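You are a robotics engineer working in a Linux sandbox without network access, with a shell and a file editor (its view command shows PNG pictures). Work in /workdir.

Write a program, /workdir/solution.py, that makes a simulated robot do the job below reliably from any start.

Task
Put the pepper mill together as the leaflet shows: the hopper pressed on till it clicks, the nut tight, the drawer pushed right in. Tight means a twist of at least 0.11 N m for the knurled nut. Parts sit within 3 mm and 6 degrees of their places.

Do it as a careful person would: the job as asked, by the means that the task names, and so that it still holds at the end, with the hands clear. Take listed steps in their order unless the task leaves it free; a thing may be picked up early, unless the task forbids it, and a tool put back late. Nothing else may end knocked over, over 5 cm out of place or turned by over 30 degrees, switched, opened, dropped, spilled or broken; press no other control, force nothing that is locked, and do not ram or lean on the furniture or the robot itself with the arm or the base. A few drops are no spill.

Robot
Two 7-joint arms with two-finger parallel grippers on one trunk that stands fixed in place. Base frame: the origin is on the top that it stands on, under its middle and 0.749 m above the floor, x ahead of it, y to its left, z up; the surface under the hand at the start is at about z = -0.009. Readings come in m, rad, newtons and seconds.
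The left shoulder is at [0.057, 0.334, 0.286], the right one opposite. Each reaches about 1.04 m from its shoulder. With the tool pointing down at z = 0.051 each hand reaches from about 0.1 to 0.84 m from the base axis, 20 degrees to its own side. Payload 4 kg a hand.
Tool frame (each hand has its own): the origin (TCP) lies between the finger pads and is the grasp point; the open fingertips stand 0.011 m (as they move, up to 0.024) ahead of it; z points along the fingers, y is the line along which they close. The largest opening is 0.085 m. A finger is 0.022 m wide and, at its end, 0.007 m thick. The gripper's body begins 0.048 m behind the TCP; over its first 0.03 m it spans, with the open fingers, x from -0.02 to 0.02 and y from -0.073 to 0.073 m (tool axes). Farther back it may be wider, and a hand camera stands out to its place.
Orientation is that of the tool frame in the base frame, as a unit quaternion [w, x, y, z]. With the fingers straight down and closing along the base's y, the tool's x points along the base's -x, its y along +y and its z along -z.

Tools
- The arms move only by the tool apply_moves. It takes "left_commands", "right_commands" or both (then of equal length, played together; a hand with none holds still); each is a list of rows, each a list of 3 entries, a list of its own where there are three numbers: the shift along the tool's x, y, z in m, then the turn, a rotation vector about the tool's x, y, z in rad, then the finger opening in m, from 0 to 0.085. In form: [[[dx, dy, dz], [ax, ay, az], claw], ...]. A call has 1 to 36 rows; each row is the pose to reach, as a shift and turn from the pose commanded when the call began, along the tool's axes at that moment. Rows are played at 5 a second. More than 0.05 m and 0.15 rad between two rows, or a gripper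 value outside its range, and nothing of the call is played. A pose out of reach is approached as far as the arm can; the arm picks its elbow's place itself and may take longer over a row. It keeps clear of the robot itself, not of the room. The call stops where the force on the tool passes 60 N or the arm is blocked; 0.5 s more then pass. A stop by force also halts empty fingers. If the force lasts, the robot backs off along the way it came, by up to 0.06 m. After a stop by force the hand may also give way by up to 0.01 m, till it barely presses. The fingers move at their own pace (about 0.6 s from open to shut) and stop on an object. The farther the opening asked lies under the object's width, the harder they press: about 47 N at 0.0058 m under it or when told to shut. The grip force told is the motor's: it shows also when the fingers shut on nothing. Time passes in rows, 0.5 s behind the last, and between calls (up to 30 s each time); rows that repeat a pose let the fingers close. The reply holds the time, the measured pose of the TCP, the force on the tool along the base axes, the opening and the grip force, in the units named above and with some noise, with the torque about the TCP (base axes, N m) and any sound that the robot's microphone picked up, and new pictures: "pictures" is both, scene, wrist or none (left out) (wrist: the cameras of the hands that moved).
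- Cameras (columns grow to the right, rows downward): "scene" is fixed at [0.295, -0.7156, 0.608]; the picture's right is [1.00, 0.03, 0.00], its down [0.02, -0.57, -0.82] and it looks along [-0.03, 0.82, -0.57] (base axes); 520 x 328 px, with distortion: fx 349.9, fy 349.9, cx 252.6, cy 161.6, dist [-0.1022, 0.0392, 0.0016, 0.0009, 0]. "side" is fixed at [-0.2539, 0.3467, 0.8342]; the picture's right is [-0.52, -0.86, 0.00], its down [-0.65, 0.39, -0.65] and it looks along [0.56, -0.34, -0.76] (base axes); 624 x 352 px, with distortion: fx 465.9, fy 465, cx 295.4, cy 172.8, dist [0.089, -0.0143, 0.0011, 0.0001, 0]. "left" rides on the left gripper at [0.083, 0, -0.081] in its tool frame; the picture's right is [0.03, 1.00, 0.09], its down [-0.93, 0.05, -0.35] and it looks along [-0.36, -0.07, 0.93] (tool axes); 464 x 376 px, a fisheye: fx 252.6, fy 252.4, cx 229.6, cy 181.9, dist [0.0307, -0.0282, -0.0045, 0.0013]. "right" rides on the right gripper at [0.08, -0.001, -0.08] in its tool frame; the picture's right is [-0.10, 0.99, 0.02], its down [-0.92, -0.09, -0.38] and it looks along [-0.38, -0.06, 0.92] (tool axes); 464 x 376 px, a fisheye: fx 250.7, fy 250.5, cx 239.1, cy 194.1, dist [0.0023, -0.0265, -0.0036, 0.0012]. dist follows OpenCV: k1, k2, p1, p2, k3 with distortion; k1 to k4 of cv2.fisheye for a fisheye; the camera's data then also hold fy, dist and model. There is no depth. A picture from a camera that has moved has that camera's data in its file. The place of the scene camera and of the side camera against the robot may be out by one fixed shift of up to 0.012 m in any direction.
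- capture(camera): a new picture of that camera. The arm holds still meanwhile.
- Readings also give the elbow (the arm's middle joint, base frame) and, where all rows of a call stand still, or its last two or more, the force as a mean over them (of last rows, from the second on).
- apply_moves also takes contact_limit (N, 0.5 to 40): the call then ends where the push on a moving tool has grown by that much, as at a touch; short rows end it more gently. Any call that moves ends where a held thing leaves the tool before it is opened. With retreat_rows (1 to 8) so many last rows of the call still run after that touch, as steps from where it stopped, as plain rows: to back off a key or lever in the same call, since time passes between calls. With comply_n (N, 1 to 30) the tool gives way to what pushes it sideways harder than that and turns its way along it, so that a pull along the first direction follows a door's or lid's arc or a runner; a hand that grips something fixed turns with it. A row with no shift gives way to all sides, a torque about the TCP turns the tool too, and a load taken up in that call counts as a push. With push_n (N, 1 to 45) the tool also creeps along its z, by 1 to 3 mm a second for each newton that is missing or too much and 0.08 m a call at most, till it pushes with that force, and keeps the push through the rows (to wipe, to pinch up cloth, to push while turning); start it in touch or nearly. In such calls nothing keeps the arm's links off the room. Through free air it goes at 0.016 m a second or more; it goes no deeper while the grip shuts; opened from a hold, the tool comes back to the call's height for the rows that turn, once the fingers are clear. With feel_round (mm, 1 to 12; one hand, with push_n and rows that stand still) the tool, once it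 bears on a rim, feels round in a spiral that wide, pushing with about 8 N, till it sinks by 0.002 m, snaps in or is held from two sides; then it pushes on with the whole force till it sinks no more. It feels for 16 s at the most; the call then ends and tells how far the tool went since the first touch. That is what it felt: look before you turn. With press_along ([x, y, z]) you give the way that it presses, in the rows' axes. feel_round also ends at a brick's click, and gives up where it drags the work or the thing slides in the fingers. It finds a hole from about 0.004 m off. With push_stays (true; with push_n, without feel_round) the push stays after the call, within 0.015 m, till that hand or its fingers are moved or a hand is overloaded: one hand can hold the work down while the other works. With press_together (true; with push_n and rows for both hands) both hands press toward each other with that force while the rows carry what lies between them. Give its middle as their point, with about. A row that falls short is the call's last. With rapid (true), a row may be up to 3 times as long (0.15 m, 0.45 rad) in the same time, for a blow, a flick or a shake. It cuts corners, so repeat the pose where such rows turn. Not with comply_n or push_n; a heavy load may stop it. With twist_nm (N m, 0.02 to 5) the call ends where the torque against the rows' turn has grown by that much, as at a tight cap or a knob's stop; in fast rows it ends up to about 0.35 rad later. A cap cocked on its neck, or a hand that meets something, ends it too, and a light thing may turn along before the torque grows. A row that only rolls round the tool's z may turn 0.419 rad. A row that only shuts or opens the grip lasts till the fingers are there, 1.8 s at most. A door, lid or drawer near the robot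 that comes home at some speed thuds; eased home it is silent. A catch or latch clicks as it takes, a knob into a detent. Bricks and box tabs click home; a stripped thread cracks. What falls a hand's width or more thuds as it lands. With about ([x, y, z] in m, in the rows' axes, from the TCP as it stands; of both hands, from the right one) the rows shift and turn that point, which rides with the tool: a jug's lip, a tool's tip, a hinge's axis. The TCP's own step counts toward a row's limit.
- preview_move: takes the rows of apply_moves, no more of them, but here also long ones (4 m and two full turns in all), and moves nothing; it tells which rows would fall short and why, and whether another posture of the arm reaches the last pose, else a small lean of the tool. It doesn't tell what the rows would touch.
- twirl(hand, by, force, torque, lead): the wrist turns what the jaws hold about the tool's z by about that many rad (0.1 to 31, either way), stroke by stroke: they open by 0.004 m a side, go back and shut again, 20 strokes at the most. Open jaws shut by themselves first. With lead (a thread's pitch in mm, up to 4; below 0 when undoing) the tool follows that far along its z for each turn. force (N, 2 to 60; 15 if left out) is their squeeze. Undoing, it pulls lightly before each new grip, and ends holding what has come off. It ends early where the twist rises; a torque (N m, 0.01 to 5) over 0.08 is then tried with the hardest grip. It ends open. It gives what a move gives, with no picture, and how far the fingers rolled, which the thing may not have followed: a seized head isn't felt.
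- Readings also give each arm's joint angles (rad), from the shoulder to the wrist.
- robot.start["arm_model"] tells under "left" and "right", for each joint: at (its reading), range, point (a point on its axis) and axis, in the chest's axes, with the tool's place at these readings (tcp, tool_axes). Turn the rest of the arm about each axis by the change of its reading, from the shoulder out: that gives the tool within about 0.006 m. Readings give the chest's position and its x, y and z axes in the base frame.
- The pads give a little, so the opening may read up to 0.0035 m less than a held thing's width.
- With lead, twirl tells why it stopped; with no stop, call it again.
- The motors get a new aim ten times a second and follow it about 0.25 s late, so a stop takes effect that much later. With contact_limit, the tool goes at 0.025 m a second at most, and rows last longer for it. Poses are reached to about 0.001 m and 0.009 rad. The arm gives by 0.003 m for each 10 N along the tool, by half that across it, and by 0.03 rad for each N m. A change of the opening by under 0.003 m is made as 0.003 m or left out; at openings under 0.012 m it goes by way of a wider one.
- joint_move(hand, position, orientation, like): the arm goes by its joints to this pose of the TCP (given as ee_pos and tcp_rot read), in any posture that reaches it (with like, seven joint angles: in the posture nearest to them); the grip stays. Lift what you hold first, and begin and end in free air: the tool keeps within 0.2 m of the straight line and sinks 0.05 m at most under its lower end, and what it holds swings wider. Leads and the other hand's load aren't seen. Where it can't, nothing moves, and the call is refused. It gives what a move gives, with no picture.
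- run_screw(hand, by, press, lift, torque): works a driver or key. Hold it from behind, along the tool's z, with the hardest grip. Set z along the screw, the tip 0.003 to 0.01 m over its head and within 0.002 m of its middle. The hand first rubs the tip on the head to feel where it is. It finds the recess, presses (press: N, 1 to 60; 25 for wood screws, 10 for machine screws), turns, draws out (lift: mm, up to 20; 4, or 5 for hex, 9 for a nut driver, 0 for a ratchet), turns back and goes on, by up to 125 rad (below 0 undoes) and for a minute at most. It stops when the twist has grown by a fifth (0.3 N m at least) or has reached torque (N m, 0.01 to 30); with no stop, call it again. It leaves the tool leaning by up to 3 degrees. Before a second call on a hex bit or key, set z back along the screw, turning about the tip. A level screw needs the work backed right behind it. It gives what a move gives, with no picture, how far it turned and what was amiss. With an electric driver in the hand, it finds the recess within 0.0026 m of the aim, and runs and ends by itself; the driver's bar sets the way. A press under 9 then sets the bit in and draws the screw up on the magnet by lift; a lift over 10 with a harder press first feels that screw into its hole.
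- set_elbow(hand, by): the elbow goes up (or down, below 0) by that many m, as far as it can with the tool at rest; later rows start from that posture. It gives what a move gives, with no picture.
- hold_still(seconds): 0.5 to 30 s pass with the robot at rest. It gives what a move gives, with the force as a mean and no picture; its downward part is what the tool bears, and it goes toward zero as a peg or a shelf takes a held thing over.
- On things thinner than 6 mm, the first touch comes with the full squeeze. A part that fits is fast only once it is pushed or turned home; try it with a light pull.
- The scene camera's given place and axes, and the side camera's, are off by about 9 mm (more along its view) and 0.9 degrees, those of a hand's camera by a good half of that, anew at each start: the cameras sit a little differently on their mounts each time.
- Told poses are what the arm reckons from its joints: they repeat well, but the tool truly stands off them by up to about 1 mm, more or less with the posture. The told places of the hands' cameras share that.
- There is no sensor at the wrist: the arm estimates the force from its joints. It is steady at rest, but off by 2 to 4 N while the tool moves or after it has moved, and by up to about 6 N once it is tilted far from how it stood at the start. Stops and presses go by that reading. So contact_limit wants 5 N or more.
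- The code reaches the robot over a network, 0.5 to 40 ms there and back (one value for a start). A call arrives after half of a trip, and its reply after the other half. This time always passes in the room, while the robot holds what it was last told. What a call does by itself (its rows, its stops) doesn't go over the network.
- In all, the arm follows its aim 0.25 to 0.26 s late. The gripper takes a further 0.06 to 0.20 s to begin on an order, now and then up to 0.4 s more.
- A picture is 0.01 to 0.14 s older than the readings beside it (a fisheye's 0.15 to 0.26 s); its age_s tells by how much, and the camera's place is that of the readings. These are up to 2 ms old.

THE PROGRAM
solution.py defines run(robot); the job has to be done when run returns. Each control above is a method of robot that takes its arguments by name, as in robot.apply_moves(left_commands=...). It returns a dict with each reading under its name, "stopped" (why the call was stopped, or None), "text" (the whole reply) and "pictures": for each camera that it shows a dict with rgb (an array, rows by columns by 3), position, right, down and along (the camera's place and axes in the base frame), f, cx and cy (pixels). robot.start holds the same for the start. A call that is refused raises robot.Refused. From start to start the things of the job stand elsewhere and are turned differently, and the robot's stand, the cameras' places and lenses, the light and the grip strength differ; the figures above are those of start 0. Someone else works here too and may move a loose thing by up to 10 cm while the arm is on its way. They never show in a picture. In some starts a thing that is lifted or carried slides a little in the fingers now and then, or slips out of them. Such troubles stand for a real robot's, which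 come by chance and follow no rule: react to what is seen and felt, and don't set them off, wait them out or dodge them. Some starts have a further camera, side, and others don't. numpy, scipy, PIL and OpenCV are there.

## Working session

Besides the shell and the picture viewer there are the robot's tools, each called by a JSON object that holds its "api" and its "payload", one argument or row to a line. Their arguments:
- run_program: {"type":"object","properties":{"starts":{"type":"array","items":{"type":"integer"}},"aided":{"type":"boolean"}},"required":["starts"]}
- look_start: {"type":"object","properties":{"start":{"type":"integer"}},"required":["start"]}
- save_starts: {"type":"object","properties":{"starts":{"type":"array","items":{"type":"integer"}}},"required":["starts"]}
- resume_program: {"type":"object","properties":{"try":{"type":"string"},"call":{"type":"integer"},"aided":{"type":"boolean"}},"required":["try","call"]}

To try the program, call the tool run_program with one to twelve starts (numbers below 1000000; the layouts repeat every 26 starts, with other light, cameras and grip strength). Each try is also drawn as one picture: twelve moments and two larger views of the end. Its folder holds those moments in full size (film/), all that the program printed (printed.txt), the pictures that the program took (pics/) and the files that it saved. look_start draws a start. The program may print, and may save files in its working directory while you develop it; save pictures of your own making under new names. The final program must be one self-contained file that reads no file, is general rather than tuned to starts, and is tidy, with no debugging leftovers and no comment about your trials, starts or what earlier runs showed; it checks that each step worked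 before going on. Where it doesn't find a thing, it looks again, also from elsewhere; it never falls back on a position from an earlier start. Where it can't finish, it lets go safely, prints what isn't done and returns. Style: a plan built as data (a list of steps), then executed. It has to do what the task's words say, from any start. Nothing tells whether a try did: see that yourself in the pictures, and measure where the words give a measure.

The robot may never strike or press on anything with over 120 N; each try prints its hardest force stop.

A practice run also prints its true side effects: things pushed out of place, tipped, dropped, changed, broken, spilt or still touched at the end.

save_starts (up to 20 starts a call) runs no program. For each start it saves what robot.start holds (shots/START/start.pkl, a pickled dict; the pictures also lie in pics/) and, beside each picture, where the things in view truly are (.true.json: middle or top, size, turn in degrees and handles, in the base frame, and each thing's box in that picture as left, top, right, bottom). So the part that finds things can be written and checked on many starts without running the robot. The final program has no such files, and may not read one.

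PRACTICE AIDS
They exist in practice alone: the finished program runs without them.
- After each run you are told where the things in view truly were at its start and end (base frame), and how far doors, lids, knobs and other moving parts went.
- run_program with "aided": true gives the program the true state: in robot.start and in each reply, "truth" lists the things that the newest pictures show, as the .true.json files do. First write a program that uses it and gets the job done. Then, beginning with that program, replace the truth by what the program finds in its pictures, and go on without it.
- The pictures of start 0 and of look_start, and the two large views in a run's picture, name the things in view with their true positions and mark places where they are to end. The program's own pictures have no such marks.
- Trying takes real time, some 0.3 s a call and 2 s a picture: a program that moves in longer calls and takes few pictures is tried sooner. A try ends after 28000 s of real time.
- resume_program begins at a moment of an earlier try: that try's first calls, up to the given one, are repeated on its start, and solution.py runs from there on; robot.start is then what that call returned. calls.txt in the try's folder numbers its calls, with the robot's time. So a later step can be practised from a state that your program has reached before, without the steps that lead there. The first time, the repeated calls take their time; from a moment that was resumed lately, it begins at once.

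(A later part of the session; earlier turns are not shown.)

View /tmp/m.png

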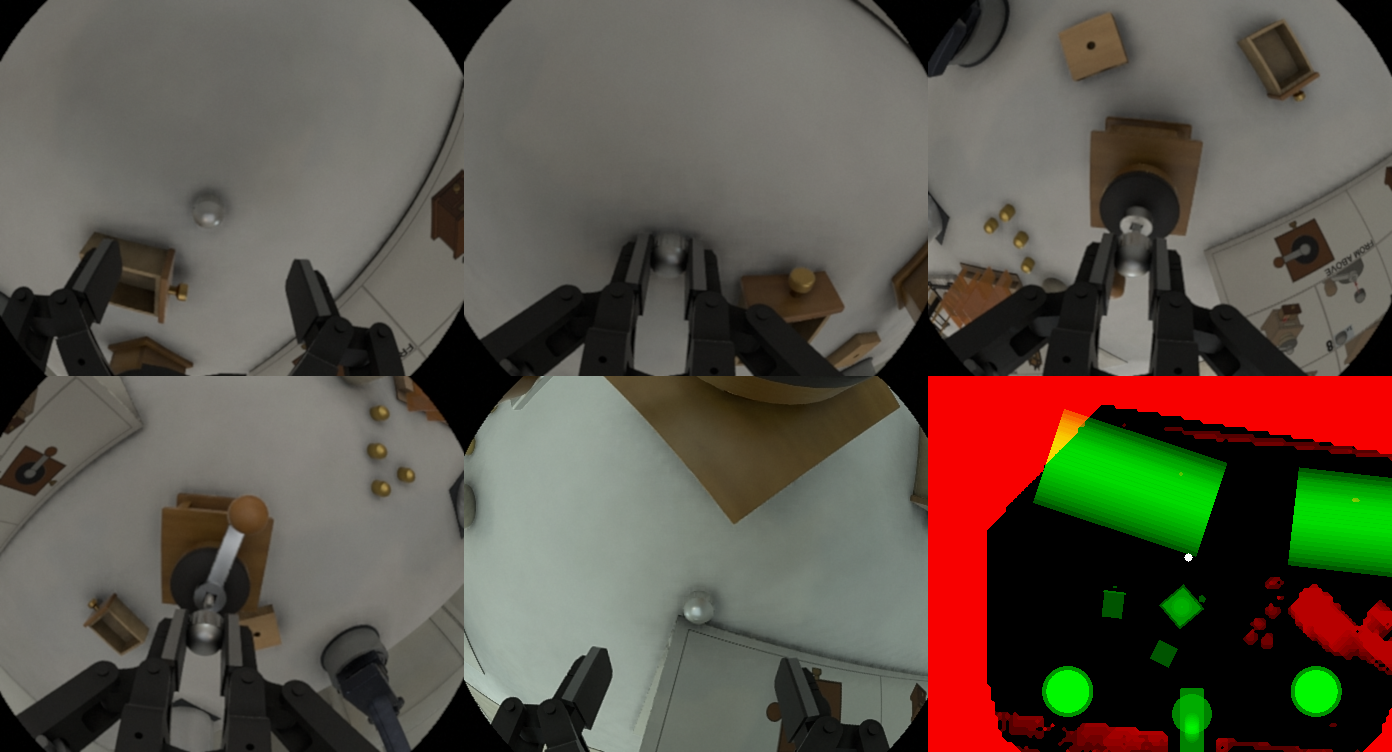

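```bash
cd /workdir && wc -l dev/src/* && cat dev/src/60_hands.py
```

```text
   156 dev/src/10_geometry.py
   289 dev/src/20_arm.py
   196 dev/src/30_view.py
    82 dev/src/40_shapes.py
   173 dev/src/45_parts.py
   394 dev/src/50_scene.py
   544 dev/src/60_hands.py
   566 dev/src/70_steps.py
  2400 total


# ---------------------------------------------------------------------------- looking and handling

SAFE_HEIGHT = 0.37
STATIONS = [(0.37, 0.33, 0.0), (0.37, 0.33, -2.0), (0.62, 0.28, 0.0), (0.56, 0.2, 2.4),
            (0.5, 0.05, -1.5), (0.3, 0.08, 0.0), (0.18, 0.05, -1.5)]  # x, y, heading; mirrored on the right
LEANS = (0.0, 0.15, -0.15, 0.3, -0.3, 0.45, -0.45, 0.6, -0.6, 0.8, -0.8)
STEEP_LEANS = (0.8, -0.8, 0.65, -0.65, 0.95, -0.95)
CLOSE, HIGH = (0.06, 0.1, 0.15), (0.37, 0.42, 0.49)  # how far back a hand stands to look
OUT = 100.0  # the strain of a pose that cannot be taken
NO_VIEW = 8.0  # the cost of a viewpoint that is not worth taking


@dataclass
class Hold:
    """Which arm takes a part and how, and to which pose it can bring it that way."""
    form: Kind
    arm: Arm
    grip: Grip
    tool: np.ndarray  # in the part's frame
    goal: np.ndarray
    source: np.ndarray = None  # the part's pose when it was taken
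    bias: np.ndarray = None  # how far off that pose the hand's camera saw it, in the tool's axes
    tries: int = 0  # how many setbacks may pass before the part is put down again

    @property
    def kind(self):
        return self.form.part

    @property
    def frame(self):
        return self.arm.tool @ np.linalg.inv(self.tool)


class Handler:
    """Finds, picks up and puts down the parts, by poses that are in reach and have room."""

    def __init__(self, robot):
        self.rig = Rig(robot)
        self.scene = Scene(self.rig.fixed_solids())
        self.worker = None  # the arm that works over the mill
        self.held = None
        self.misses = []  # where parts were expected and not met with
        self.unsteady = [NUT]  # the forms that are pinched crosswise first, to centre them
        self.fumbles = 0  # the tries in a row that have not picked a part up
        self.barred = {arm: [] for arm in self.rig.arms}  # poses that an arm failed to take

    def strain(self, arm, tools, opening, but=(), extra=()):
        """How awkward tool poses are: 0 with room and reach to spare, OUT or more if impossible."""
        scene = self.scene
        postures, margin = arm.solve(tools)
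        strain = np.where(margin > 0.02, 1 - ramp(margin, 0, 0.3), OUT)
        strain += 1.5 - 1.5 * ramp(postures[..., 5], 0.1, 0.4) + ramp(np.abs(postures[..., 4]), 1.1, 1.5)
        strain += 3 * ramp(np.abs(postures[..., 0]), 1.9, 2.6) + 3 * ramp(-postures[..., 1], 0.0, 0.35)
        for pose_failed in self.barred[arm]:
            change = np.linalg.inv(pose_failed) @ tools
            strain += 4 * (length(place_of(change)) < 0.06) * (np.trace(change, axis1=-2, axis2=-1) > 3.95)
        inside = margin > 0.02
        if inside.any():
            centres, radii = arm.balls(tools[inside], opening)
            room = clearance(scene.solids(*but) + list(extra), centres, radii)
            room = np.minimum(room, (centres[..., 2] - radii - scene.table)[:, radii > 0.01].min(1))
            own = clearance(scene.fixed + list(extra), centres, radii)
            cost = OUT * (room < 0.001) + 3 * (1 - ramp(room, 0, 0.012)) + 3 * (1 - ramp(own, 0, 0.035))
            if scene.clutter:
                cost += (0.012 - clearance([scene.clutter], centres, radii)).clip(0) * 200
            strain[inside] += cost
        return strain

    def in_the_way(self, arm):
        scene = self.scene
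        table = Solid(pose((scene.table - 0.1) * UP), (2, 2, 0.1))
        return [table] + scene.solids() + self.rig.other(arm).solids() + [scene.clutter] * bool(scene.clutter)

    def park(self, arm):
        arm.park(self.in_the_way(arm))

    def go(self, arm, tool, alone=True):
        if alone:
            self.park(self.rig.other(arm))
        try:
            arm.travel(tool, self.in_the_way(arm))
        except Setback:
            self.barred[arm].append(tool)
            raise

    def look(self, arm):
        picture = self.rig.call("capture", camera=arm.name)["pictures"][arm.name]
        fingers = hand_balls(arm.width)
        fingers = fingers[fingers[:, 2] > -0.09]
        columns = [(*each.shoulder[:2], z, 0.048) for each in self.rig.arms for z in np.arange(0.04, 0.3, 0.04)]
        hidden = np.vstack([np.c_[carry(arm.tool, fingers[:, :3]), fingers[:, 3] + 0.001], columns])
        first = 6 * self.rig.arms.index(arm)
        view = View(picture, self.scene.gauge[first:first + 6], hidden)
        keep(self, arm, picture, hidden)  # DEBUG
        return view

    def viewpoint(self, arm, target, heading, backs=CLOSE):
        """The best pose from which the hand points at a target with its camera on a given side."""
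        back, lean, toward = (grid.ravel() for grid in np.meshgrid(backs, (0, 0.25, 0.5, 0.75), around(8)))
        tools = pose(target, hand_axes(heading, lean, toward)) @ pose(-back[:, None] * UP)
        cost = self.strain(arm, tools, WIDE_OPEN) + 3 * lean + 10 * (back - backs[0])
        cost += OUT * (tools[:, 2, 3] < target[2] + backs[0] - 0.02)
        sight = np.linspace(target + 0.01 * UP, carry(tools, [CAMERA])[:, 0], 20, axis=1)
        cost += OUT * (clearance(self.scene.fixed + self.scene.boards, sight, 0.004) < 0)
        cost += 2 * (clearance(self.scene.solids(), sight[:, 2:], 0.004) < 0)
        return min(cost.min(), NO_VIEW), tools[cost.argmin()]

    def opposite_viewpoints(self, arm, target, backs=CLOSE):
        options = [self.viewpoint(arm, target, heading, backs) for heading in around(12)]
        return min(zip(options[:6], options[6:]), key=lambda pair: sum(map(FIRST, pair)))

    def tour(self, viewpoints_for, arms=None):
        """Views from the viewpoints of the arm that takes them best, in the order that spares its wrist."""
        options = {arm: viewpoints_for(arm) for arm in arms or self.rig.arms}
        arm = min(options, key=lambda arm: sum(map(FIRST, options[arm])) + 4 * bool(len(arm.load)))
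        tools = [tool for cost, tool in options[arm] if cost < NO_VIEW]
        tools.sort(key=lambda tool: arm.solve(tool)[0][6], reverse=bool(arm.posture[6] > 0))
        views = []
        for tool in tools:
            self.open_wide(arm)
            try:
                self.go(arm, tool)
                views.append(self.look(arm))
            except Setback:
                if self.held or self.rig.reply["stopped"]:
                    raise
        return views

    def open_wide(self, arm):
        if arm.claw < WIDE_OPEN and not len(arm.load):
            self.rise(arm, WIDE_OPEN)
            arm.fingers(WIDE_OPEN)

    def rise(self, arm, opening):
        """Lifts the hand till it has room for this opening."""
        lifts = np.arange(0, 0.2, 0.02)
        roomy = arm.room(shifted(arm.tool, lifts[:, None] * UP), self.scene.solids(), opening) > 0.012
        if roomy.argmax():
            arm.nudge(lifts[roomy.argmax()] * UP, 0.02)

    def top_of(self, form, frame=None):
        points = self.scene.points_of(form, frame)
        return np.r_[middle_of(points)[:2], points[:, 2].max()]

    def examine(self, form, frame):
        """Looks from all round at what may be a part, and notes how it lies; tells whether it is there."""
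        scene, kind, target = self.scene, form.part, self.top_of(form, frame)
        views = self.tour(lambda arm: [self.viewpoint(arm, target, heading) for heading in around(4)])
        least = 0.065 if kind in FAINT else SURE
        if not views or not scene.search(kind.forms, scene.chart(kind, views, target, 0.07), least, 2):
            return False
        if kind is NUT:
            scene.settle_nut(views)
        return True

    def find(self, kind):
        """Searches the table from above: where the part was last seen, among the others, and then farther out."""
        scene, views, doubtful = self.scene, [], []
        middle = np.mean([pose((0.3, 0, 0)), *scene.places.values()], 0)
        last = scene.lost.get(kind, scene.hints.get(kind, middle))
        spots = scene.clutter.spots(scene.table, 0.04, 0.16)
        spots = spots[scene.vacant(kind, spots + 0.004 * UP)]
        remoteness = np.minimum(length(spots - place_of(last)), 0.1 + length(spots - place_of(middle)))
        spots = spots[np.argsort(remoteness)]
        while len(spots) and len(views) < 28:
            target, spots = spots[0], spots[length(spots - spots[0]) > 0.07]
            fresh = self.tour(lambda arm: self.opposite_viewpoints(arm, target, HIGH))
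            if not fresh:
                continue
            chart = scene.chart(kind, fresh, target, 0.33)
            if kind is CASE and scene.search([CASE], chart):
                return
            for merit, form, frame in scene.matches(kind.forms, chart):
                doubts = sum(length(place_of(frame - each)) < 0.015 for each in self.misses)
                if kind in scene.lost:
                    away = length(place_of(frame @ scene.within(form) - last)[:2])
                    taken = scene.clutter.distance(place_of(frame)[None])[0] < 0
                    doubts += (taken and away > 0.03) - 0.6 * (away < 0.07)
                doubtful.append((merit / (1 + doubts), form, frame))
            if self.sift(doubtful, SURE):
                return
            views += chart.views
            spots = spots[tones_at(views, spots)[1] < 0.5]
        if not self.sift(doubtful, 0.05):
            raise Setback(f"the {kind.name} was not found")

    def sift(self, matches, least):
        """Examines the best few matches and strikes them off; tells whether one was the part."""
        for _ in range(4):
            merit, form, frame = max(matches, key=FIRST, default=(0, None, None))
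            if merit < least:
                break
            if self.examine(form, frame):
                return True
            matches[:] = [each for each in matches if length(place_of(each[2] - frame)) > 0.03]
        return False

    def missed(self, form, reason):
        """Notes that a part is not where it was thought to be, and returns the setback."""
        self.scene.lost[form.part] = self.scene.pose_of(form)
        self.misses.append(self.scene.places[form])
        return Setback(f"the {form.name} {reason}")

    def locate(self, kind):
        """The form in which a part lies on the table; it is looked for if that is not known."""
        scene = self.scene
        if kind is SPINDLE and kind in scene.lost and BLOCK in scene.places:
            views = self.tour(lambda arm: self.opposite_viewpoints(arm, self.top_of(STAND, scene.places[BLOCK])))
            if views and scene.track(BLOCK, views) and scene.spindle_in_block(views):
                self.unsteady.append(STAND)
                scene.forget(SPINDLE)
                scene.places[STAND] = scene.places.pop(BLOCK)
        if kind in scene.lost or not scene.form_of(kind):
            self.find(kind)
        return scene.form_of(kind)

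    def inspect(self, form, arms=None):
        """Measures a part from close by, and sees whether the things round it have been moved."""
        scene, before = self.scene, self.scene.places[form]
        views = self.tour(lambda arm: self.opposite_viewpoints(arm, self.top_of(form)), arms)
        if not views or not scene.track(form, views):
            raise self.missed(form, "is not where it was seen")
        if length(place_of(scene.places[form] - before)) > 0.025:
            raise Setback(f"the {form.name} has been moved")
        if form is NUT and scene.settle_nut(views) is not NUT:
            self.examine(NUT, before)
            raise Setback("the nut does not seem to stand upright")
        for other, frame in list(scene.places.items()):
            if (other is not form and tones_at(views, scene.points_of(other))[1].min() > 0.15
                    and scene.likeness(other, frame, views, strict=False) < 0.15):
                scene.search([other], scene.chart(other, views, place_of(frame), 0.17))
        return views

    def ways(self, form, arms=None, grips=None, leans=LEANS):
        """The ways to hold a part: the arm, the grip, the tool's poses in the part's frame, and a cost."""
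        for lean, arm, grip in itertools.product(leans, arms or self.rig.arms, grips or form.grips):
            cost = 4 * abs(abs(lean) - leans[0]) + (abs(lean) != leans[0])
            cost += 0.5 * (arm is not self.worker) + 1.5 * form.grips.index(grip)
            yield arm, grip, np.linalg.inv(self.scene.within(form)) @ grip.holds(self.scene.size, lean), cost

    def choose_hold(self, form, goals, costs, least=14.0, **limits):
        """The easiest way to take a part to one of the goals, each a run of its poses; or None."""
        scene, best = self.scene, None
        raised = shifted(scene.pose_of(form), np.outer((0, 0.05), UP))[:, None]
        for arm, grip, holds, cost in self.ways(form, **limits):
            width = grip.width * MM * scene.size
            taking = cost + self.strain(arm, raised @ holds, width + grip.spare * MM, [form]).max(0)
            for index in np.argsort(taking)[:3 if len(holds) > 8 else 8]:
                if taking[index] < least:
                    total = self.strain(arm, goals @ holds[index], width + 0.008, [form]).max(1) + costs
                    if taking[index] + total.min() < least:
                        least = taking[index] + total.min()
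                        best = Hold(form, arm, grip, holds[index], goals[total.argmin(), -1])
        note("hold", form.name, best and (best.arm.name, round(np.pi - tilt_of(raised[0, 0] @ best.tool), 2), best.grip.width, round(float(tilt_of(best.goal)), 1)), round(least, 2))  # DEBUG
        return best

    def above(self, hold):
        """The pose from which the hand goes down to a part."""
        tool = self.scene.pose_of(hold.form) @ hold.tool
        return shifted(tool, max(0.045, self.top_of(hold.form)[2] + 0.04 - tool[2, 3]) * UP)

    def take(self, hold, views):
        """Picks a part up, after a last look from just above it."""
        scene, form, arm = self.scene, hold.form, hold.arm
        crosswise = [replace(hold, tool=spun(pose(), turn) @ hold.tool) for turn in (1.57, -1.57, 1.0, -1.0)]
        strain = self.strain(arm, scene.pose_of(form) @ [each.tool for each in crosswise], 0.038, [form])
        twice = form in self.unsteady and strain.min() < 6
        first = crosswise[(strain + (0, 0, 1, 1)).argmin()] if twice else hold
        if arm.room(self.above(first), self.in_the_way(arm)) < 0.02:
            arm.fingers((hold.grip.width * scene.size + hold.grip.spare) * MM)
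        self.go(arm, self.above(first))
        view, before = self.look(arm), scene.places[form]
        if (tones_at(scene.unblocked(form, [view]), scene.points_of(form))[1] > 0.02).mean() > 0.6:
            merit = scene.track(form, [view])
            if not merit:
                raise self.missed(form, "is not under the hand")
< truncated lines 289-291 >
...n ON_THE_TABLE and form is not NUT
            scene.places[form] = scene.pinpoint(form, before, views + [view], learn)[0]
        check(self, form)  # DEBUG
        if first is not hold:
            self.pinch(first)
            arm.fingers(arm.width + hold.grip.spare * MM)
            arm.line(self.above(first), 0.015)
        self.pick_up(hold)

    def pinch(self, hold):
        """Shuts the fingers on a part, which centres it between them."""
        scene, form, arm = self.scene, hold.form, hold.arm
        width, aim = hold.grip.width * MM * scene.size, scene.pose_of(form) @ hold.tool
        if not arm.is_at(self.above(hold), 0.01, 0.2):
            self.go(arm, self.above(hold))
        arm.fingers(width + hold.grip.spare * MM)
        try:
            tool = self.reach_down(hold, aim)
        except Setback:
            self.barred[arm].append(aim)
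            raise
        arm.fingers(width - hold.grip.slack * MM - 0.005)
        note("grip", form.name, round(arm.width * 1000, 1), round(width * 1000, 1), step_between(tool, arm.tool)[0] * 1000)  # DEBUG
        if abs(arm.width - width + 0.0008) > hold.grip.slack * MM:
            raise self.missed(form, "is not between the fingers as it should be")
        closing = arm.tool[:3, 1]
        shift = place_of(tool - aim) + closing * (place_of(arm.tool - tool) @ closing)
        scene.places[form] = shifted(scene.places[form], shift)

    def reach_down(self, hold, tool):
        """Lowers the open hand round a part; for a flat part, it feels for the table."""
        arm, width = hold.arm, hold.grip.width * MM * self.scene.size
        if hold.grip.z > 2 or self.scene.places[hold.form][2, 3] > self.scene.table + 0.05:
            arm.home_in(tool)
        else:
            arm.home_in(shifted(tool, 0.002 * UP))
            if arm.creep(shifted(tool, -0.01 * UP), 0.001, 6):
                rise = hold.grip.z * MM - (fingertips(width) - fingertips(arm.width)) * tool[2, 2]
                note("table felt", (arm.tool[2, 3] + rise - tool[2, 3]) * 1000)  # DEBUG
                if arm.tool[2, 3] + rise > tool[2, 3] + 0.0035:
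                    raise Setback(f"the fingers came down on the {hold.kind.name}")
                tool = shifted(tool, (arm.tool[2, 3] + rise - tool[2, 3]) * UP)
            arm.nudge(0.009 * UP, 0.01)
            for gap in (0.003, 0.001, 0.0):
                arm.line(shifted(tool, gap * UP))
        if not arm.is_at(tool, 0.0025, 0.04):
            raise Setback(f"the {arm.name} hand did not get down to the {hold.kind.name}")
        return tool

    def pick_up(self, hold):
        scene, arm = self.scene, hold.arm
        self.pinch(hold)
        hold.source, self.fumbles = scene.pose_of(hold.form), 0
        seen = scene.fit(hold.kind.shape, hold.source, [self.look(arm)], 0.003, free=(0, 1))[0]
        hold.bias = (place_of(seen - hold.source) @ arm.tool[:3, :3]).clip(-0.0015, 0.0015)
        note("bias", hold.bias * 1000)  # DEBUG
        hold.tool, self.held = np.linalg.inv(hold.source) @ arm.tool, hold
        points = scene.points_of(hold.kind, np.linalg.inv(hold.tool))
        points = points[::len(points) // 60 + 1]
        arm.load = np.c_[points, np.full(len(points), 0.001)]
        if hold.form is STAND:
            scene.places[BLOCK] = scene.places[STAND]
        scene.forget(hold.kind)
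        if hold.kind is not CASE and clearance(scene.solids_of(CASE), carry(arm.tool, points), 0) < 0.003:
            arm.creep(shifted(arm.tool, 0.025 * level(bearing(place_of(hold.source - scene.places[CASE])))))
        if arm.nudge(0.03 * UP, 0.01):
            raise Setback(f"the {hold.kind.name} did not come up")

    def sight_load(self, view):
        """Sees whether the held part has slid down or sagged in the fingers, and allows for it."""
        scene, hold = self.scene, self.held
        tool = hold.arm.tool @ pose(hold.bias)
        pads = pose(carry(tool, [0.008 * UP])[0], about(2, bearing(tool[:3, 1]) - np.pi / 2))
        within = np.linalg.inv(pads) @ tool @ np.linalg.inv(hold.tool)
        shape = hold.kind.shape.moved(pose(place_of(within) / scene.size, within[:3, :3]))
        free, sags = ((1, 2, 4), (0, 0.1, -0.1)) if hold.kind.sides else ((1, 2), (0,))
        found = [scene.fit(shape, pads @ pose(-drop * UP, about(1, sag)), [view], 0.003, free, pads[:3, :3])
                 for drop in (0, 0.004, 0.008) for sag in sags]
        frame, support = max(found, key=SECOND)
        frame = frame if support > 1.15 * found[0][1] else found[0][0]
        (_, _, rise), (_, sag, _) = step_between(pads, frame)
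        note("load", hold.kind.name, round(rise * 1000, 1), round(np.degrees(sag), 1), round(support, 2), round(found[0][1], 2))  # DEBUG
        if support > 0.22:
            change = pose(rise * (rise < -0.003) * UP, about(1, sag * (abs(sag) > 0.05)))
            hold.tool = np.linalg.inv(pads @ change @ within) @ tool

    def let_go(self, spare=0.012):
        arm, self.held = self.held.arm, None
        arm.load = arm.load[:0]
        arm.fingers(arm.width + spare)

    def put_down(self, frame):
        """Lowers the held part to a pose till it touches, and lets go of it."""
        scene, hold, arm = self.scene, self.held, self.held.arm
        tool = frame @ hold.tool
        self.go(arm, shifted(tool, 0.03 * UP))
        if not arm.creep(shifted(tool, 0.005 * UP), 0.005):
            arm.creep(shifted(tool, -0.008 * UP), 0.001, 6)
        if tilt_of(frame) < 0.05 and tilt_of(hold.source) < 0.05:
            scene.places[hold.kind] = frame
        else:
            scene.lost[hold.kind] = frame
        self.let_go(hold.grip.spare * MM)
        if hold.form is CASE:
            self.draw_out_of_case(arm)
        elif hold.kind is CASE:  # its top overhangs the fingers
            arm.nudge(-0.065 * arm.tool[:3, 2], 0.005)
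        arm.nudge(0.06 * UP, 0.015)

    def draw_out_of_case(self, arm):
        """Gets a finger out of the case's round hole. Its pad may wedge there, which a push down undoes."""
        scene, tool = self.scene, arm.tool
        for push in (15, 22, 30):
            arm.creep(shifted(tool, -0.0004 * push * UP), 0.001, push)
            arm.line(shifted(tool, 0.025 * UP), 0.008)
            views = [self.look(arm)]
            standing, hanging = (scene.pinpoint(CASE, shifted(scene.places[CASE], lift * UP), views)[1]
                                 for lift in (0, 0.025))
            note("drawn out", round(standing, 2), round(hanging, 2))  # DEBUG
            if standing >= hanging:
                return
        raise Setback("the case hangs on the finger")

    def free_spots(self, radius, but=()):
        """Places on the table for a part, and for each how cramped it would stand there."""
        scene = self.scene
        spots = scene.clutter.spots(scene.table, 0.025, 0.0)
        gap = clearance(scene.solids(*but) + [scene.clutter], spots[:, None] + 0.01 * UP, radius)
        return spots[gap > 0.006], 2 - 2 * ramp(gap[gap > 0.006], 0, 0.045)

    def upright_strain(self, arm, spots, height, but=()):
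        """For each spot, the mean strain of an upright hand that turns round above it."""
        tools = pose(spots[:, None] + height * UP, hand_axes(around(12)))
        return np.sort(self.strain(arm, tools, 0.05, but).clip(None, 6), 1)[:, :9].mean(1)

    def handy_places(self, kind, axes=np.eye(3)):
        """Poses on the table of a part that is tilted so, and what it costs the worker to take it there."""
        scene, arm = self.scene, self.worker
        points = scene.points_of(kind, pose(axes=axes))
        foot = np.r_[middle_of(points)[:2], points[:, 2].min()]
        spots, costs = self.free_spots(length((points - foot)[:, :2]).max(), [kind])
        mine, other = (self.upright_strain(each, spots, 0.03, [kind]) for each in (arm, self.rig.other(arm)))
        costs += 2 * mine
        if CASE in scene.places:
            costs += 4 * np.abs(length(spots - place_of(scene.places[CASE])) - 0.2)
        best, turns = np.union1d(np.argsort(costs)[:25], np.argsort(costs + 2 * other)[:20]), around(12)
        goals = pose(spots[best, None], about(2, turns)) @ pose(-foot, axes)
        return goals.reshape(-1, 1, 4, 4), np.repeat(costs[best] - costs.min(), len(turns))

    def shove(self, form, bearings, cost_at):
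        """Pushes a thing along the table with shut fingers, on one of the bearings, to where it costs least."""
        scene, frame, options = self.scene, self.scene.places[form], [(OUT / 2, None, None, None)]
        points, solids = scene.points_of(form), scene.solids(form) + [scene.clutter]
        middle, gap = np.r_[middle_of(points)[:2], scene.table], min(clearance(solids, points, 0), 0)
        roll, lean, toward = (grid.ravel() for grid in np.meshgrid(around(4), (0.1, 0.4, 0.7), around(8)))
        for way, far in itertools.product(level(bearings), (0.03, 0.06, 0.1)):
            lane = np.linspace(0.2, 1, 5)[:, None, None] * far * way
            if clearance(solids, points + lane, 0).min() > gap - 0.003:
                behind = middle + (((points - middle) @ way).min() - 0.016) * way
                tips = behind + np.outer(0.002 + 0.01 * lean, UP)
                tools = pose(tips, hand_axes(bearing(way) + roll, lean, bearing(way) + toward))
                tools = tools @ pose(-fingertips(0) * UP)
                cost = cost_at(shifted(frame, lane[-1])) + 10 * far + 2 * lean + np.abs(np.cos(roll))
                for arm in self.rig.arms:
                    total = cost + self.strain(arm, shifted(tools, lane), 0, [form]).max(0)
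                    total += self.strain(arm, shifted(tools, [[0 * UP], [0.06 * UP]]), 0).max(0)
                    options.append((total.min(), arm, tools[total.argmin()], far * way))
        cost, arm, tool, shift = min(options, key=FIRST)
        note("shove", form.name, cost, arm and arm.name, shift)  # DEBUG
        if not arm:
            raise Setback(f"there is no room to move the {form.name}")
        arm.fingers(0)
        self.go(arm, shifted(tool, 0.04 * UP))
        scene.lost[form.part] = scene.pose_of(form)
        arm.home_in(tool)
        arm.creep(shifted(tool, shift + 0.008 * unit(shift)), 0.004, 15)
        scene.places[form] = shifted(frame, shift)
        arm.nudge(-0.01 * unit(shift), 0.005)
        arm.nudge(0.06 * UP, 0.015)

    def awkwardness(self, form, frames):
        """For poses of a part on the table, the strain of the hand that reaches it best."""
        return np.min([self.upright_strain(arm, place_of(frames), 0.03, [form]) for arm in self.rig.arms], 0) * 3

    def stopovers(self, form, goals, goal_costs, **limits):
        """Places on the table from which a part could be taken on to one of the goals, and their costs."""
        places, costs = self.handy_places(form.part, form.within[:3, :3])
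        onward = np.full(len(places), OUT)
        for arm, grip, holds, cost in self.ways(form, **limits):
            opening = (grip.width * self.scene.size + grip.spare) * MM
            for hold in holds[::len(holds) // 8 or 1]:
                rest = cost + (self.strain(arm, goals @ hold, opening - 0.008, [form]).max(1) + goal_costs).min()
                if rest < 14:
                    onward = np.minimum(onward, rest + self.strain(arm, places[:, 0] @ hold, opening, [form]))
        return places, costs + onward - min(onward.min(), 14)

    def fetch(self, form, goals, **limits):
        """Looks at a part and picks it up so that it can reach a goal; tells whether there is a way.

        `goals` is called anew after the look and gives the runs of poses and their costs.
        """
        hold = self.choose_hold(form, *goals(), **limits)
        if hold:
            views = self.inspect(form, [hold.arm])
            hold = self.choose_hold(form, *goals(), arms=[hold.arm], **limits)
            if hold:
                self.take(hold, views)
        return bool(hold)

    def fetch_or_shift(self, form, goals, leans):
        """Fetches a part by its first grip, and tells whether it has.

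        Where there is no way, or that grip keeps failing, the part is moved to a better place instead.
        """
        limits, grips = {"grips": form.grips[:1], "leans": leans}, form.grips
        self.fumbles += 1
        if self.fumbles > 3 and self.fumbles % 2 == 0 and len(grips) > 1:
            grips = grips[1:]
        elif self.fetch(form, goals, **limits):
            return True
        if form is STAND:
            self.inspect(form)
            raise Setback(f"there is no way to take the {form.name}")
        if self.fetch(form, lambda: self.stopovers(form, *goals(), **limits), grips=grips, least=24):
            self.put_down(self.held.goal)
        else:
            self.inspect(form)
            bearings = np.r_[yaw_of(self.scene.places.get(CASE, pose())) + around(12), around(4)]
            self.shove(form, bearings, functools.partial(self.awkwardness, form))
        return False

    def turn_up(self, form):
        """Turns a part that has fallen over toward upright, as far as one grip can."""
        kind, lying = form.part, form.within[:3, :3]
        righted = about(1, -1.6) @ lying if tilt_of(lying) > 2 else np.eye(3)
        if kind is LID:  # leaning fingers cannot lay it flat, so it is left to tip the rest of the way
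            righted = about(1, 1.15)
        if tilt_of(lying) > 3.1 and not kind.sides:  # it may be tipped to whichever side is handiest
            frames = spun(self.scene.places[form], around(16))
            tools = frames @ form.grips[0].holds(self.scene.size, -0.8)[0]
            strain = [self.strain(arm, spun(tools, turn), 0.07, [form])
                      for arm in self.rig.arms for turn in around(2)]
            self.scene.places[form] = frames[np.min(strain, 0).argmin()]
        if self.fetch_or_shift(form, lambda: self.handy_places(kind, righted), STEEP_LEANS):
            self.put_down(self.held.goal)

    def free_hands(self):
        """After a setback: lifts the hands off the work and, unless it is worth keeping, puts their load down."""
        scene, hold = self.scene, self.held
        if hold and (not len(hold.arm.load) or hold.tries < -1):
            scene.lost[hold.kind] = hold.frame
            self.let_go()
        for arm in sorted(self.rig.arms, key=lambda arm: -arm.tool[2, 3]):
            if not len(arm.load) and arm.width > arm.claw + 0.002:
                arm.fingers(arm.width + 0.012)
            self.rise(arm, arm.width)
        if self.held:
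            hold.tries -= 1
            if hold.tries < 0 and hold.form is STAND:
                self.put_down(hold.source)
            elif hold.tries < 0:
                goals, costs = self.handy_places(hold.kind, hold.form.within[:3, :3])
                costs += self.strain(hold.arm, goals[:, 0] @ hold.tool, hold.arm.width + 0.016)
                self.put_down(goals[costs.argmin(), 0] if costs.min() < OUT else hold.source)
```

```bash
cd /workdir && cat dev/lg.sh dev/ev.sh dev/resume.sh dev/build.sh dev/off.py dev/kp.py dev/ed.py
```

```text
#!/bin/bash
# lg.sh run from to  : condensed log between call numbers
awk -v a=${2:-0} -v b=${3:-99999} '{n=$1; gsub(/[\[\]]/,"",n); if(n+0>=a && n+0<=b || $1 !~ /^\[/) print}' /workdir/runs/$1/log.txt | grep -v 'joint_move None' | grep -Ev "${4:-XXXX}" | cut -c1-200
#!/bin/bash
# ev.sh run : events
grep -E "DROP|FOUND|  short|!! |passed its limit|blocked" /workdir/runs/$1/log.txt | grep -v "test drop\|DROP\[" | cut -c1-${2:-130} | tail -${3:-30}
#!/bin/bash
# usage: resume.sh runs/NNN_startS step [laststep]
cd /workdir
cat > /tmp/res.py <<P
def _run(robot):
    S=pickle.load(open('/workdir/$1/states.pkl','rb'));s=S[$2]
    start=dict(s['readings']);start.update(robot.start)
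    class R:
        def __getattr__(self,k): return start if k=='start' else getattr(robot,k)
    A=Assembler(R());sc=A.scene;K=KN;CALLS[0]=s['call']
    sc.gauge[:]=s['gauge'];sc.known=s['known'];sc.boards=[Solid(*b) for b in s['boards']]
    sc.places={K[k]:f for k,f in s['places'].items()};sc.mounted={K[k]:f for k,f in s['mounted'].items()}
    sc.clutter=Clutter.__new__(Clutter);sc.clutter.sides=S['clutter']['sides'];sc.clutter.gaps=np.float64(S['clutter']['gaps'])
    for a,c in zip(A.rig.arms,s['claws']):
        a.claw=c
        if a.name==s['worker']: A.worker=a
    vars(A).update(s['extra']);A.rig.heard=s['heard'];sc.lost={K[k]:f for k,f in s['lost'].items()}
    if 'experiment' in globals(): return experiment(A)
    for step in (PLAN+[FINISH])[$2:${3:-99}+1]:
        if not carry_out(A,step): break
P
cat /tmp/res.py $4 > /tmp/res2.py
dev/build.sh /tmp/res2.py
python -c "import pickle;print('call',pickle.load(open('/workdir/$1/states.pkl','rb'))[$2]['call'])"
#!/bin/bash
cd /workdir
if [ "$1" = final ]; then cat dev/src/*.py | grep -v '# DEBUG$' > solution.py; else cat dev/src/*.py dev/debug.py $1 > solution.py; fi
python -c "import solution" && wc -l solution.py; rm -rf __pycache__
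import pickle,sys,glob,numpy as np,cv2
sys.path.insert(0,'/workdir/dev')
for f in sorted(glob.glob('/workdir/dev/src/*.py'))+['/workdir/dev/debug.py']: exec(compile(open(f).read(),f,'exec'))
class Fake:
    def __init__(s,n=0): s.start=pickle.load(open(f'/workdir/shots/{n}/start.pkl','rb'))
def kept(run): return pickle.load(open(f'/workdir/runs/{run}/kept.pkl','rb'))
def kview(k,sc): return View(k['picture'],sc.gauge[:6] if k['cam']=='left' else sc.gauge[6:12],k['hidden'])
def kscene(k):
    A=Assembler(Fake());sc=A.scene;sc.gauge[:]=k['gauge'];sc.places={KN[n]:f for n,f in k['places'].items()};sc.mounted={KN[n]:f for n,f in k['mounted'].items()}
    return A,sc
def state(run,n):
    S=pickle.load(open(run if '/' in run else f'/workdir/runs/{run}/states.pkl','rb'));s=S[n]
    A=Assembler(Fake());sc=A.scene;A.rig.readings.update(s['readings'])
    sc.gauge[:]=s['gauge'];sc.known=s['known'];sc.boards=[Solid(*b) for b in s['boards']]
    sc.places={KN[k]:f for k,f in s['places'].items()};sc.mounted={KN[k]:f for k,f in s['mounted'].items()}
    sc.clutter=Clutter.__new__(Clutter);sc.clutter.sides=S['clutter']['sides'];sc.clutter.gaps=np.float64(S['clutter']['gaps'])
    for a in A.rig.arms:
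        if a.name==s['worker']: A.worker=a
    return A,sc
def crop(v,c,half,n=300,pts=None,g=0.75,text=''):
    u=v.project(np.array(c,float));r=half/length(np.array(c)-v.place)*v.focal[0];k=n/2/r
    M=np.array([[k,0,n/2-k*u[0]],[0,k,n/2-k*u[1]]])
    im=cv2.warpAffine(np.ascontiguousarray(v.rgb[:,:,::-1]),M,(n,n),flags=cv2.INTER_CUBIC)
    im=np.uint8(255*np.clip(im/max(1,np.percentile(im,99)),0,1)**g)
    for P,col in (pts or []):
        for q in P: cv2.circle(im,tuple(int(round(x*8)) for x in M@[q[0],q[1],1]),8,col,-1,cv2.LINE_AA,3)
    cv2.putText(im,text,(3,13),0,0.45,(0,0,255),1)
    return im
def outline(v,sc,shape,f):
    P=shape.outline(carry(np.linalg.inv(f),[v.place])[0]/sc.size)[0];u=v.project(carry(f,P*sc.size));return u[sample(v.usable,u)>0.99]
def show(ims,cols=5,path='/tmp/m.png'):
    ims=list(ims);cols=min(cols,len(ims))
    while len(ims)%cols: ims.append(ims[0]*0)
    cv2.imwrite(path,np.vstack([np.hstack(ims[i:i+cols]) for i in range(0,len(ims),cols)]))
import sys,pickle,numpy as np,cv2
# kp.py run from to [cols] [scale]
K=pickle.load(open(f'/workdir/runs/{sys.argv[1]}/kept.pkl','rb'))
a,b=int(sys.argv[2]),int(sys.argv[3]);cols=int(sys.argv[4]) if len(sys.argv)>4 else 3;sc=float(sys.argv[5]) if len(sys.argv)>5 else 1
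ims=[]
for i,k in enumerate(K):
    if a<=k['call']<=b:
        im=cv2.resize(np.ascontiguousarray(k['picture']['rgb'][...,::-1]),None,fx=sc,fy=sc,interpolation=cv2.INTER_CUBIC if sc>1 else cv2.INTER_AREA)
        cv2.putText(im,f"{i} c{k['call']} {k['cam'][0]}",(4,14),0,0.5,(0,255,255),1);ims.append(im)
while len(ims)%cols: ims.append(ims[0]*0)
cv2.imwrite('/tmp/m.png',np.vstack([np.hstack(ims[i:i+cols]) for i in range(0,len(ims),cols)]));print(len(ims))
def sub(p,*pairs):
    p=_p(p);s=open(p).read()
    for a,b in zip(pairs[::2],pairs[1::2]):
        assert s.count(a)==1,(p,a,s.count(a));s=s.replace(a,b)
    open(p,'w').write(s)
def between(p,a,b,new):
    p=_p(p);s=open(p).read();i=s.index(a);j=s.index(b,i+1) if b else len(s);open(p,'w').write(s[:i]+new+s[j:])
def _p(p):
    import glob
    return glob.glob(f'/workdir/dev/src/{p}_*.py')[0] if isinstance(p,int) else p
```

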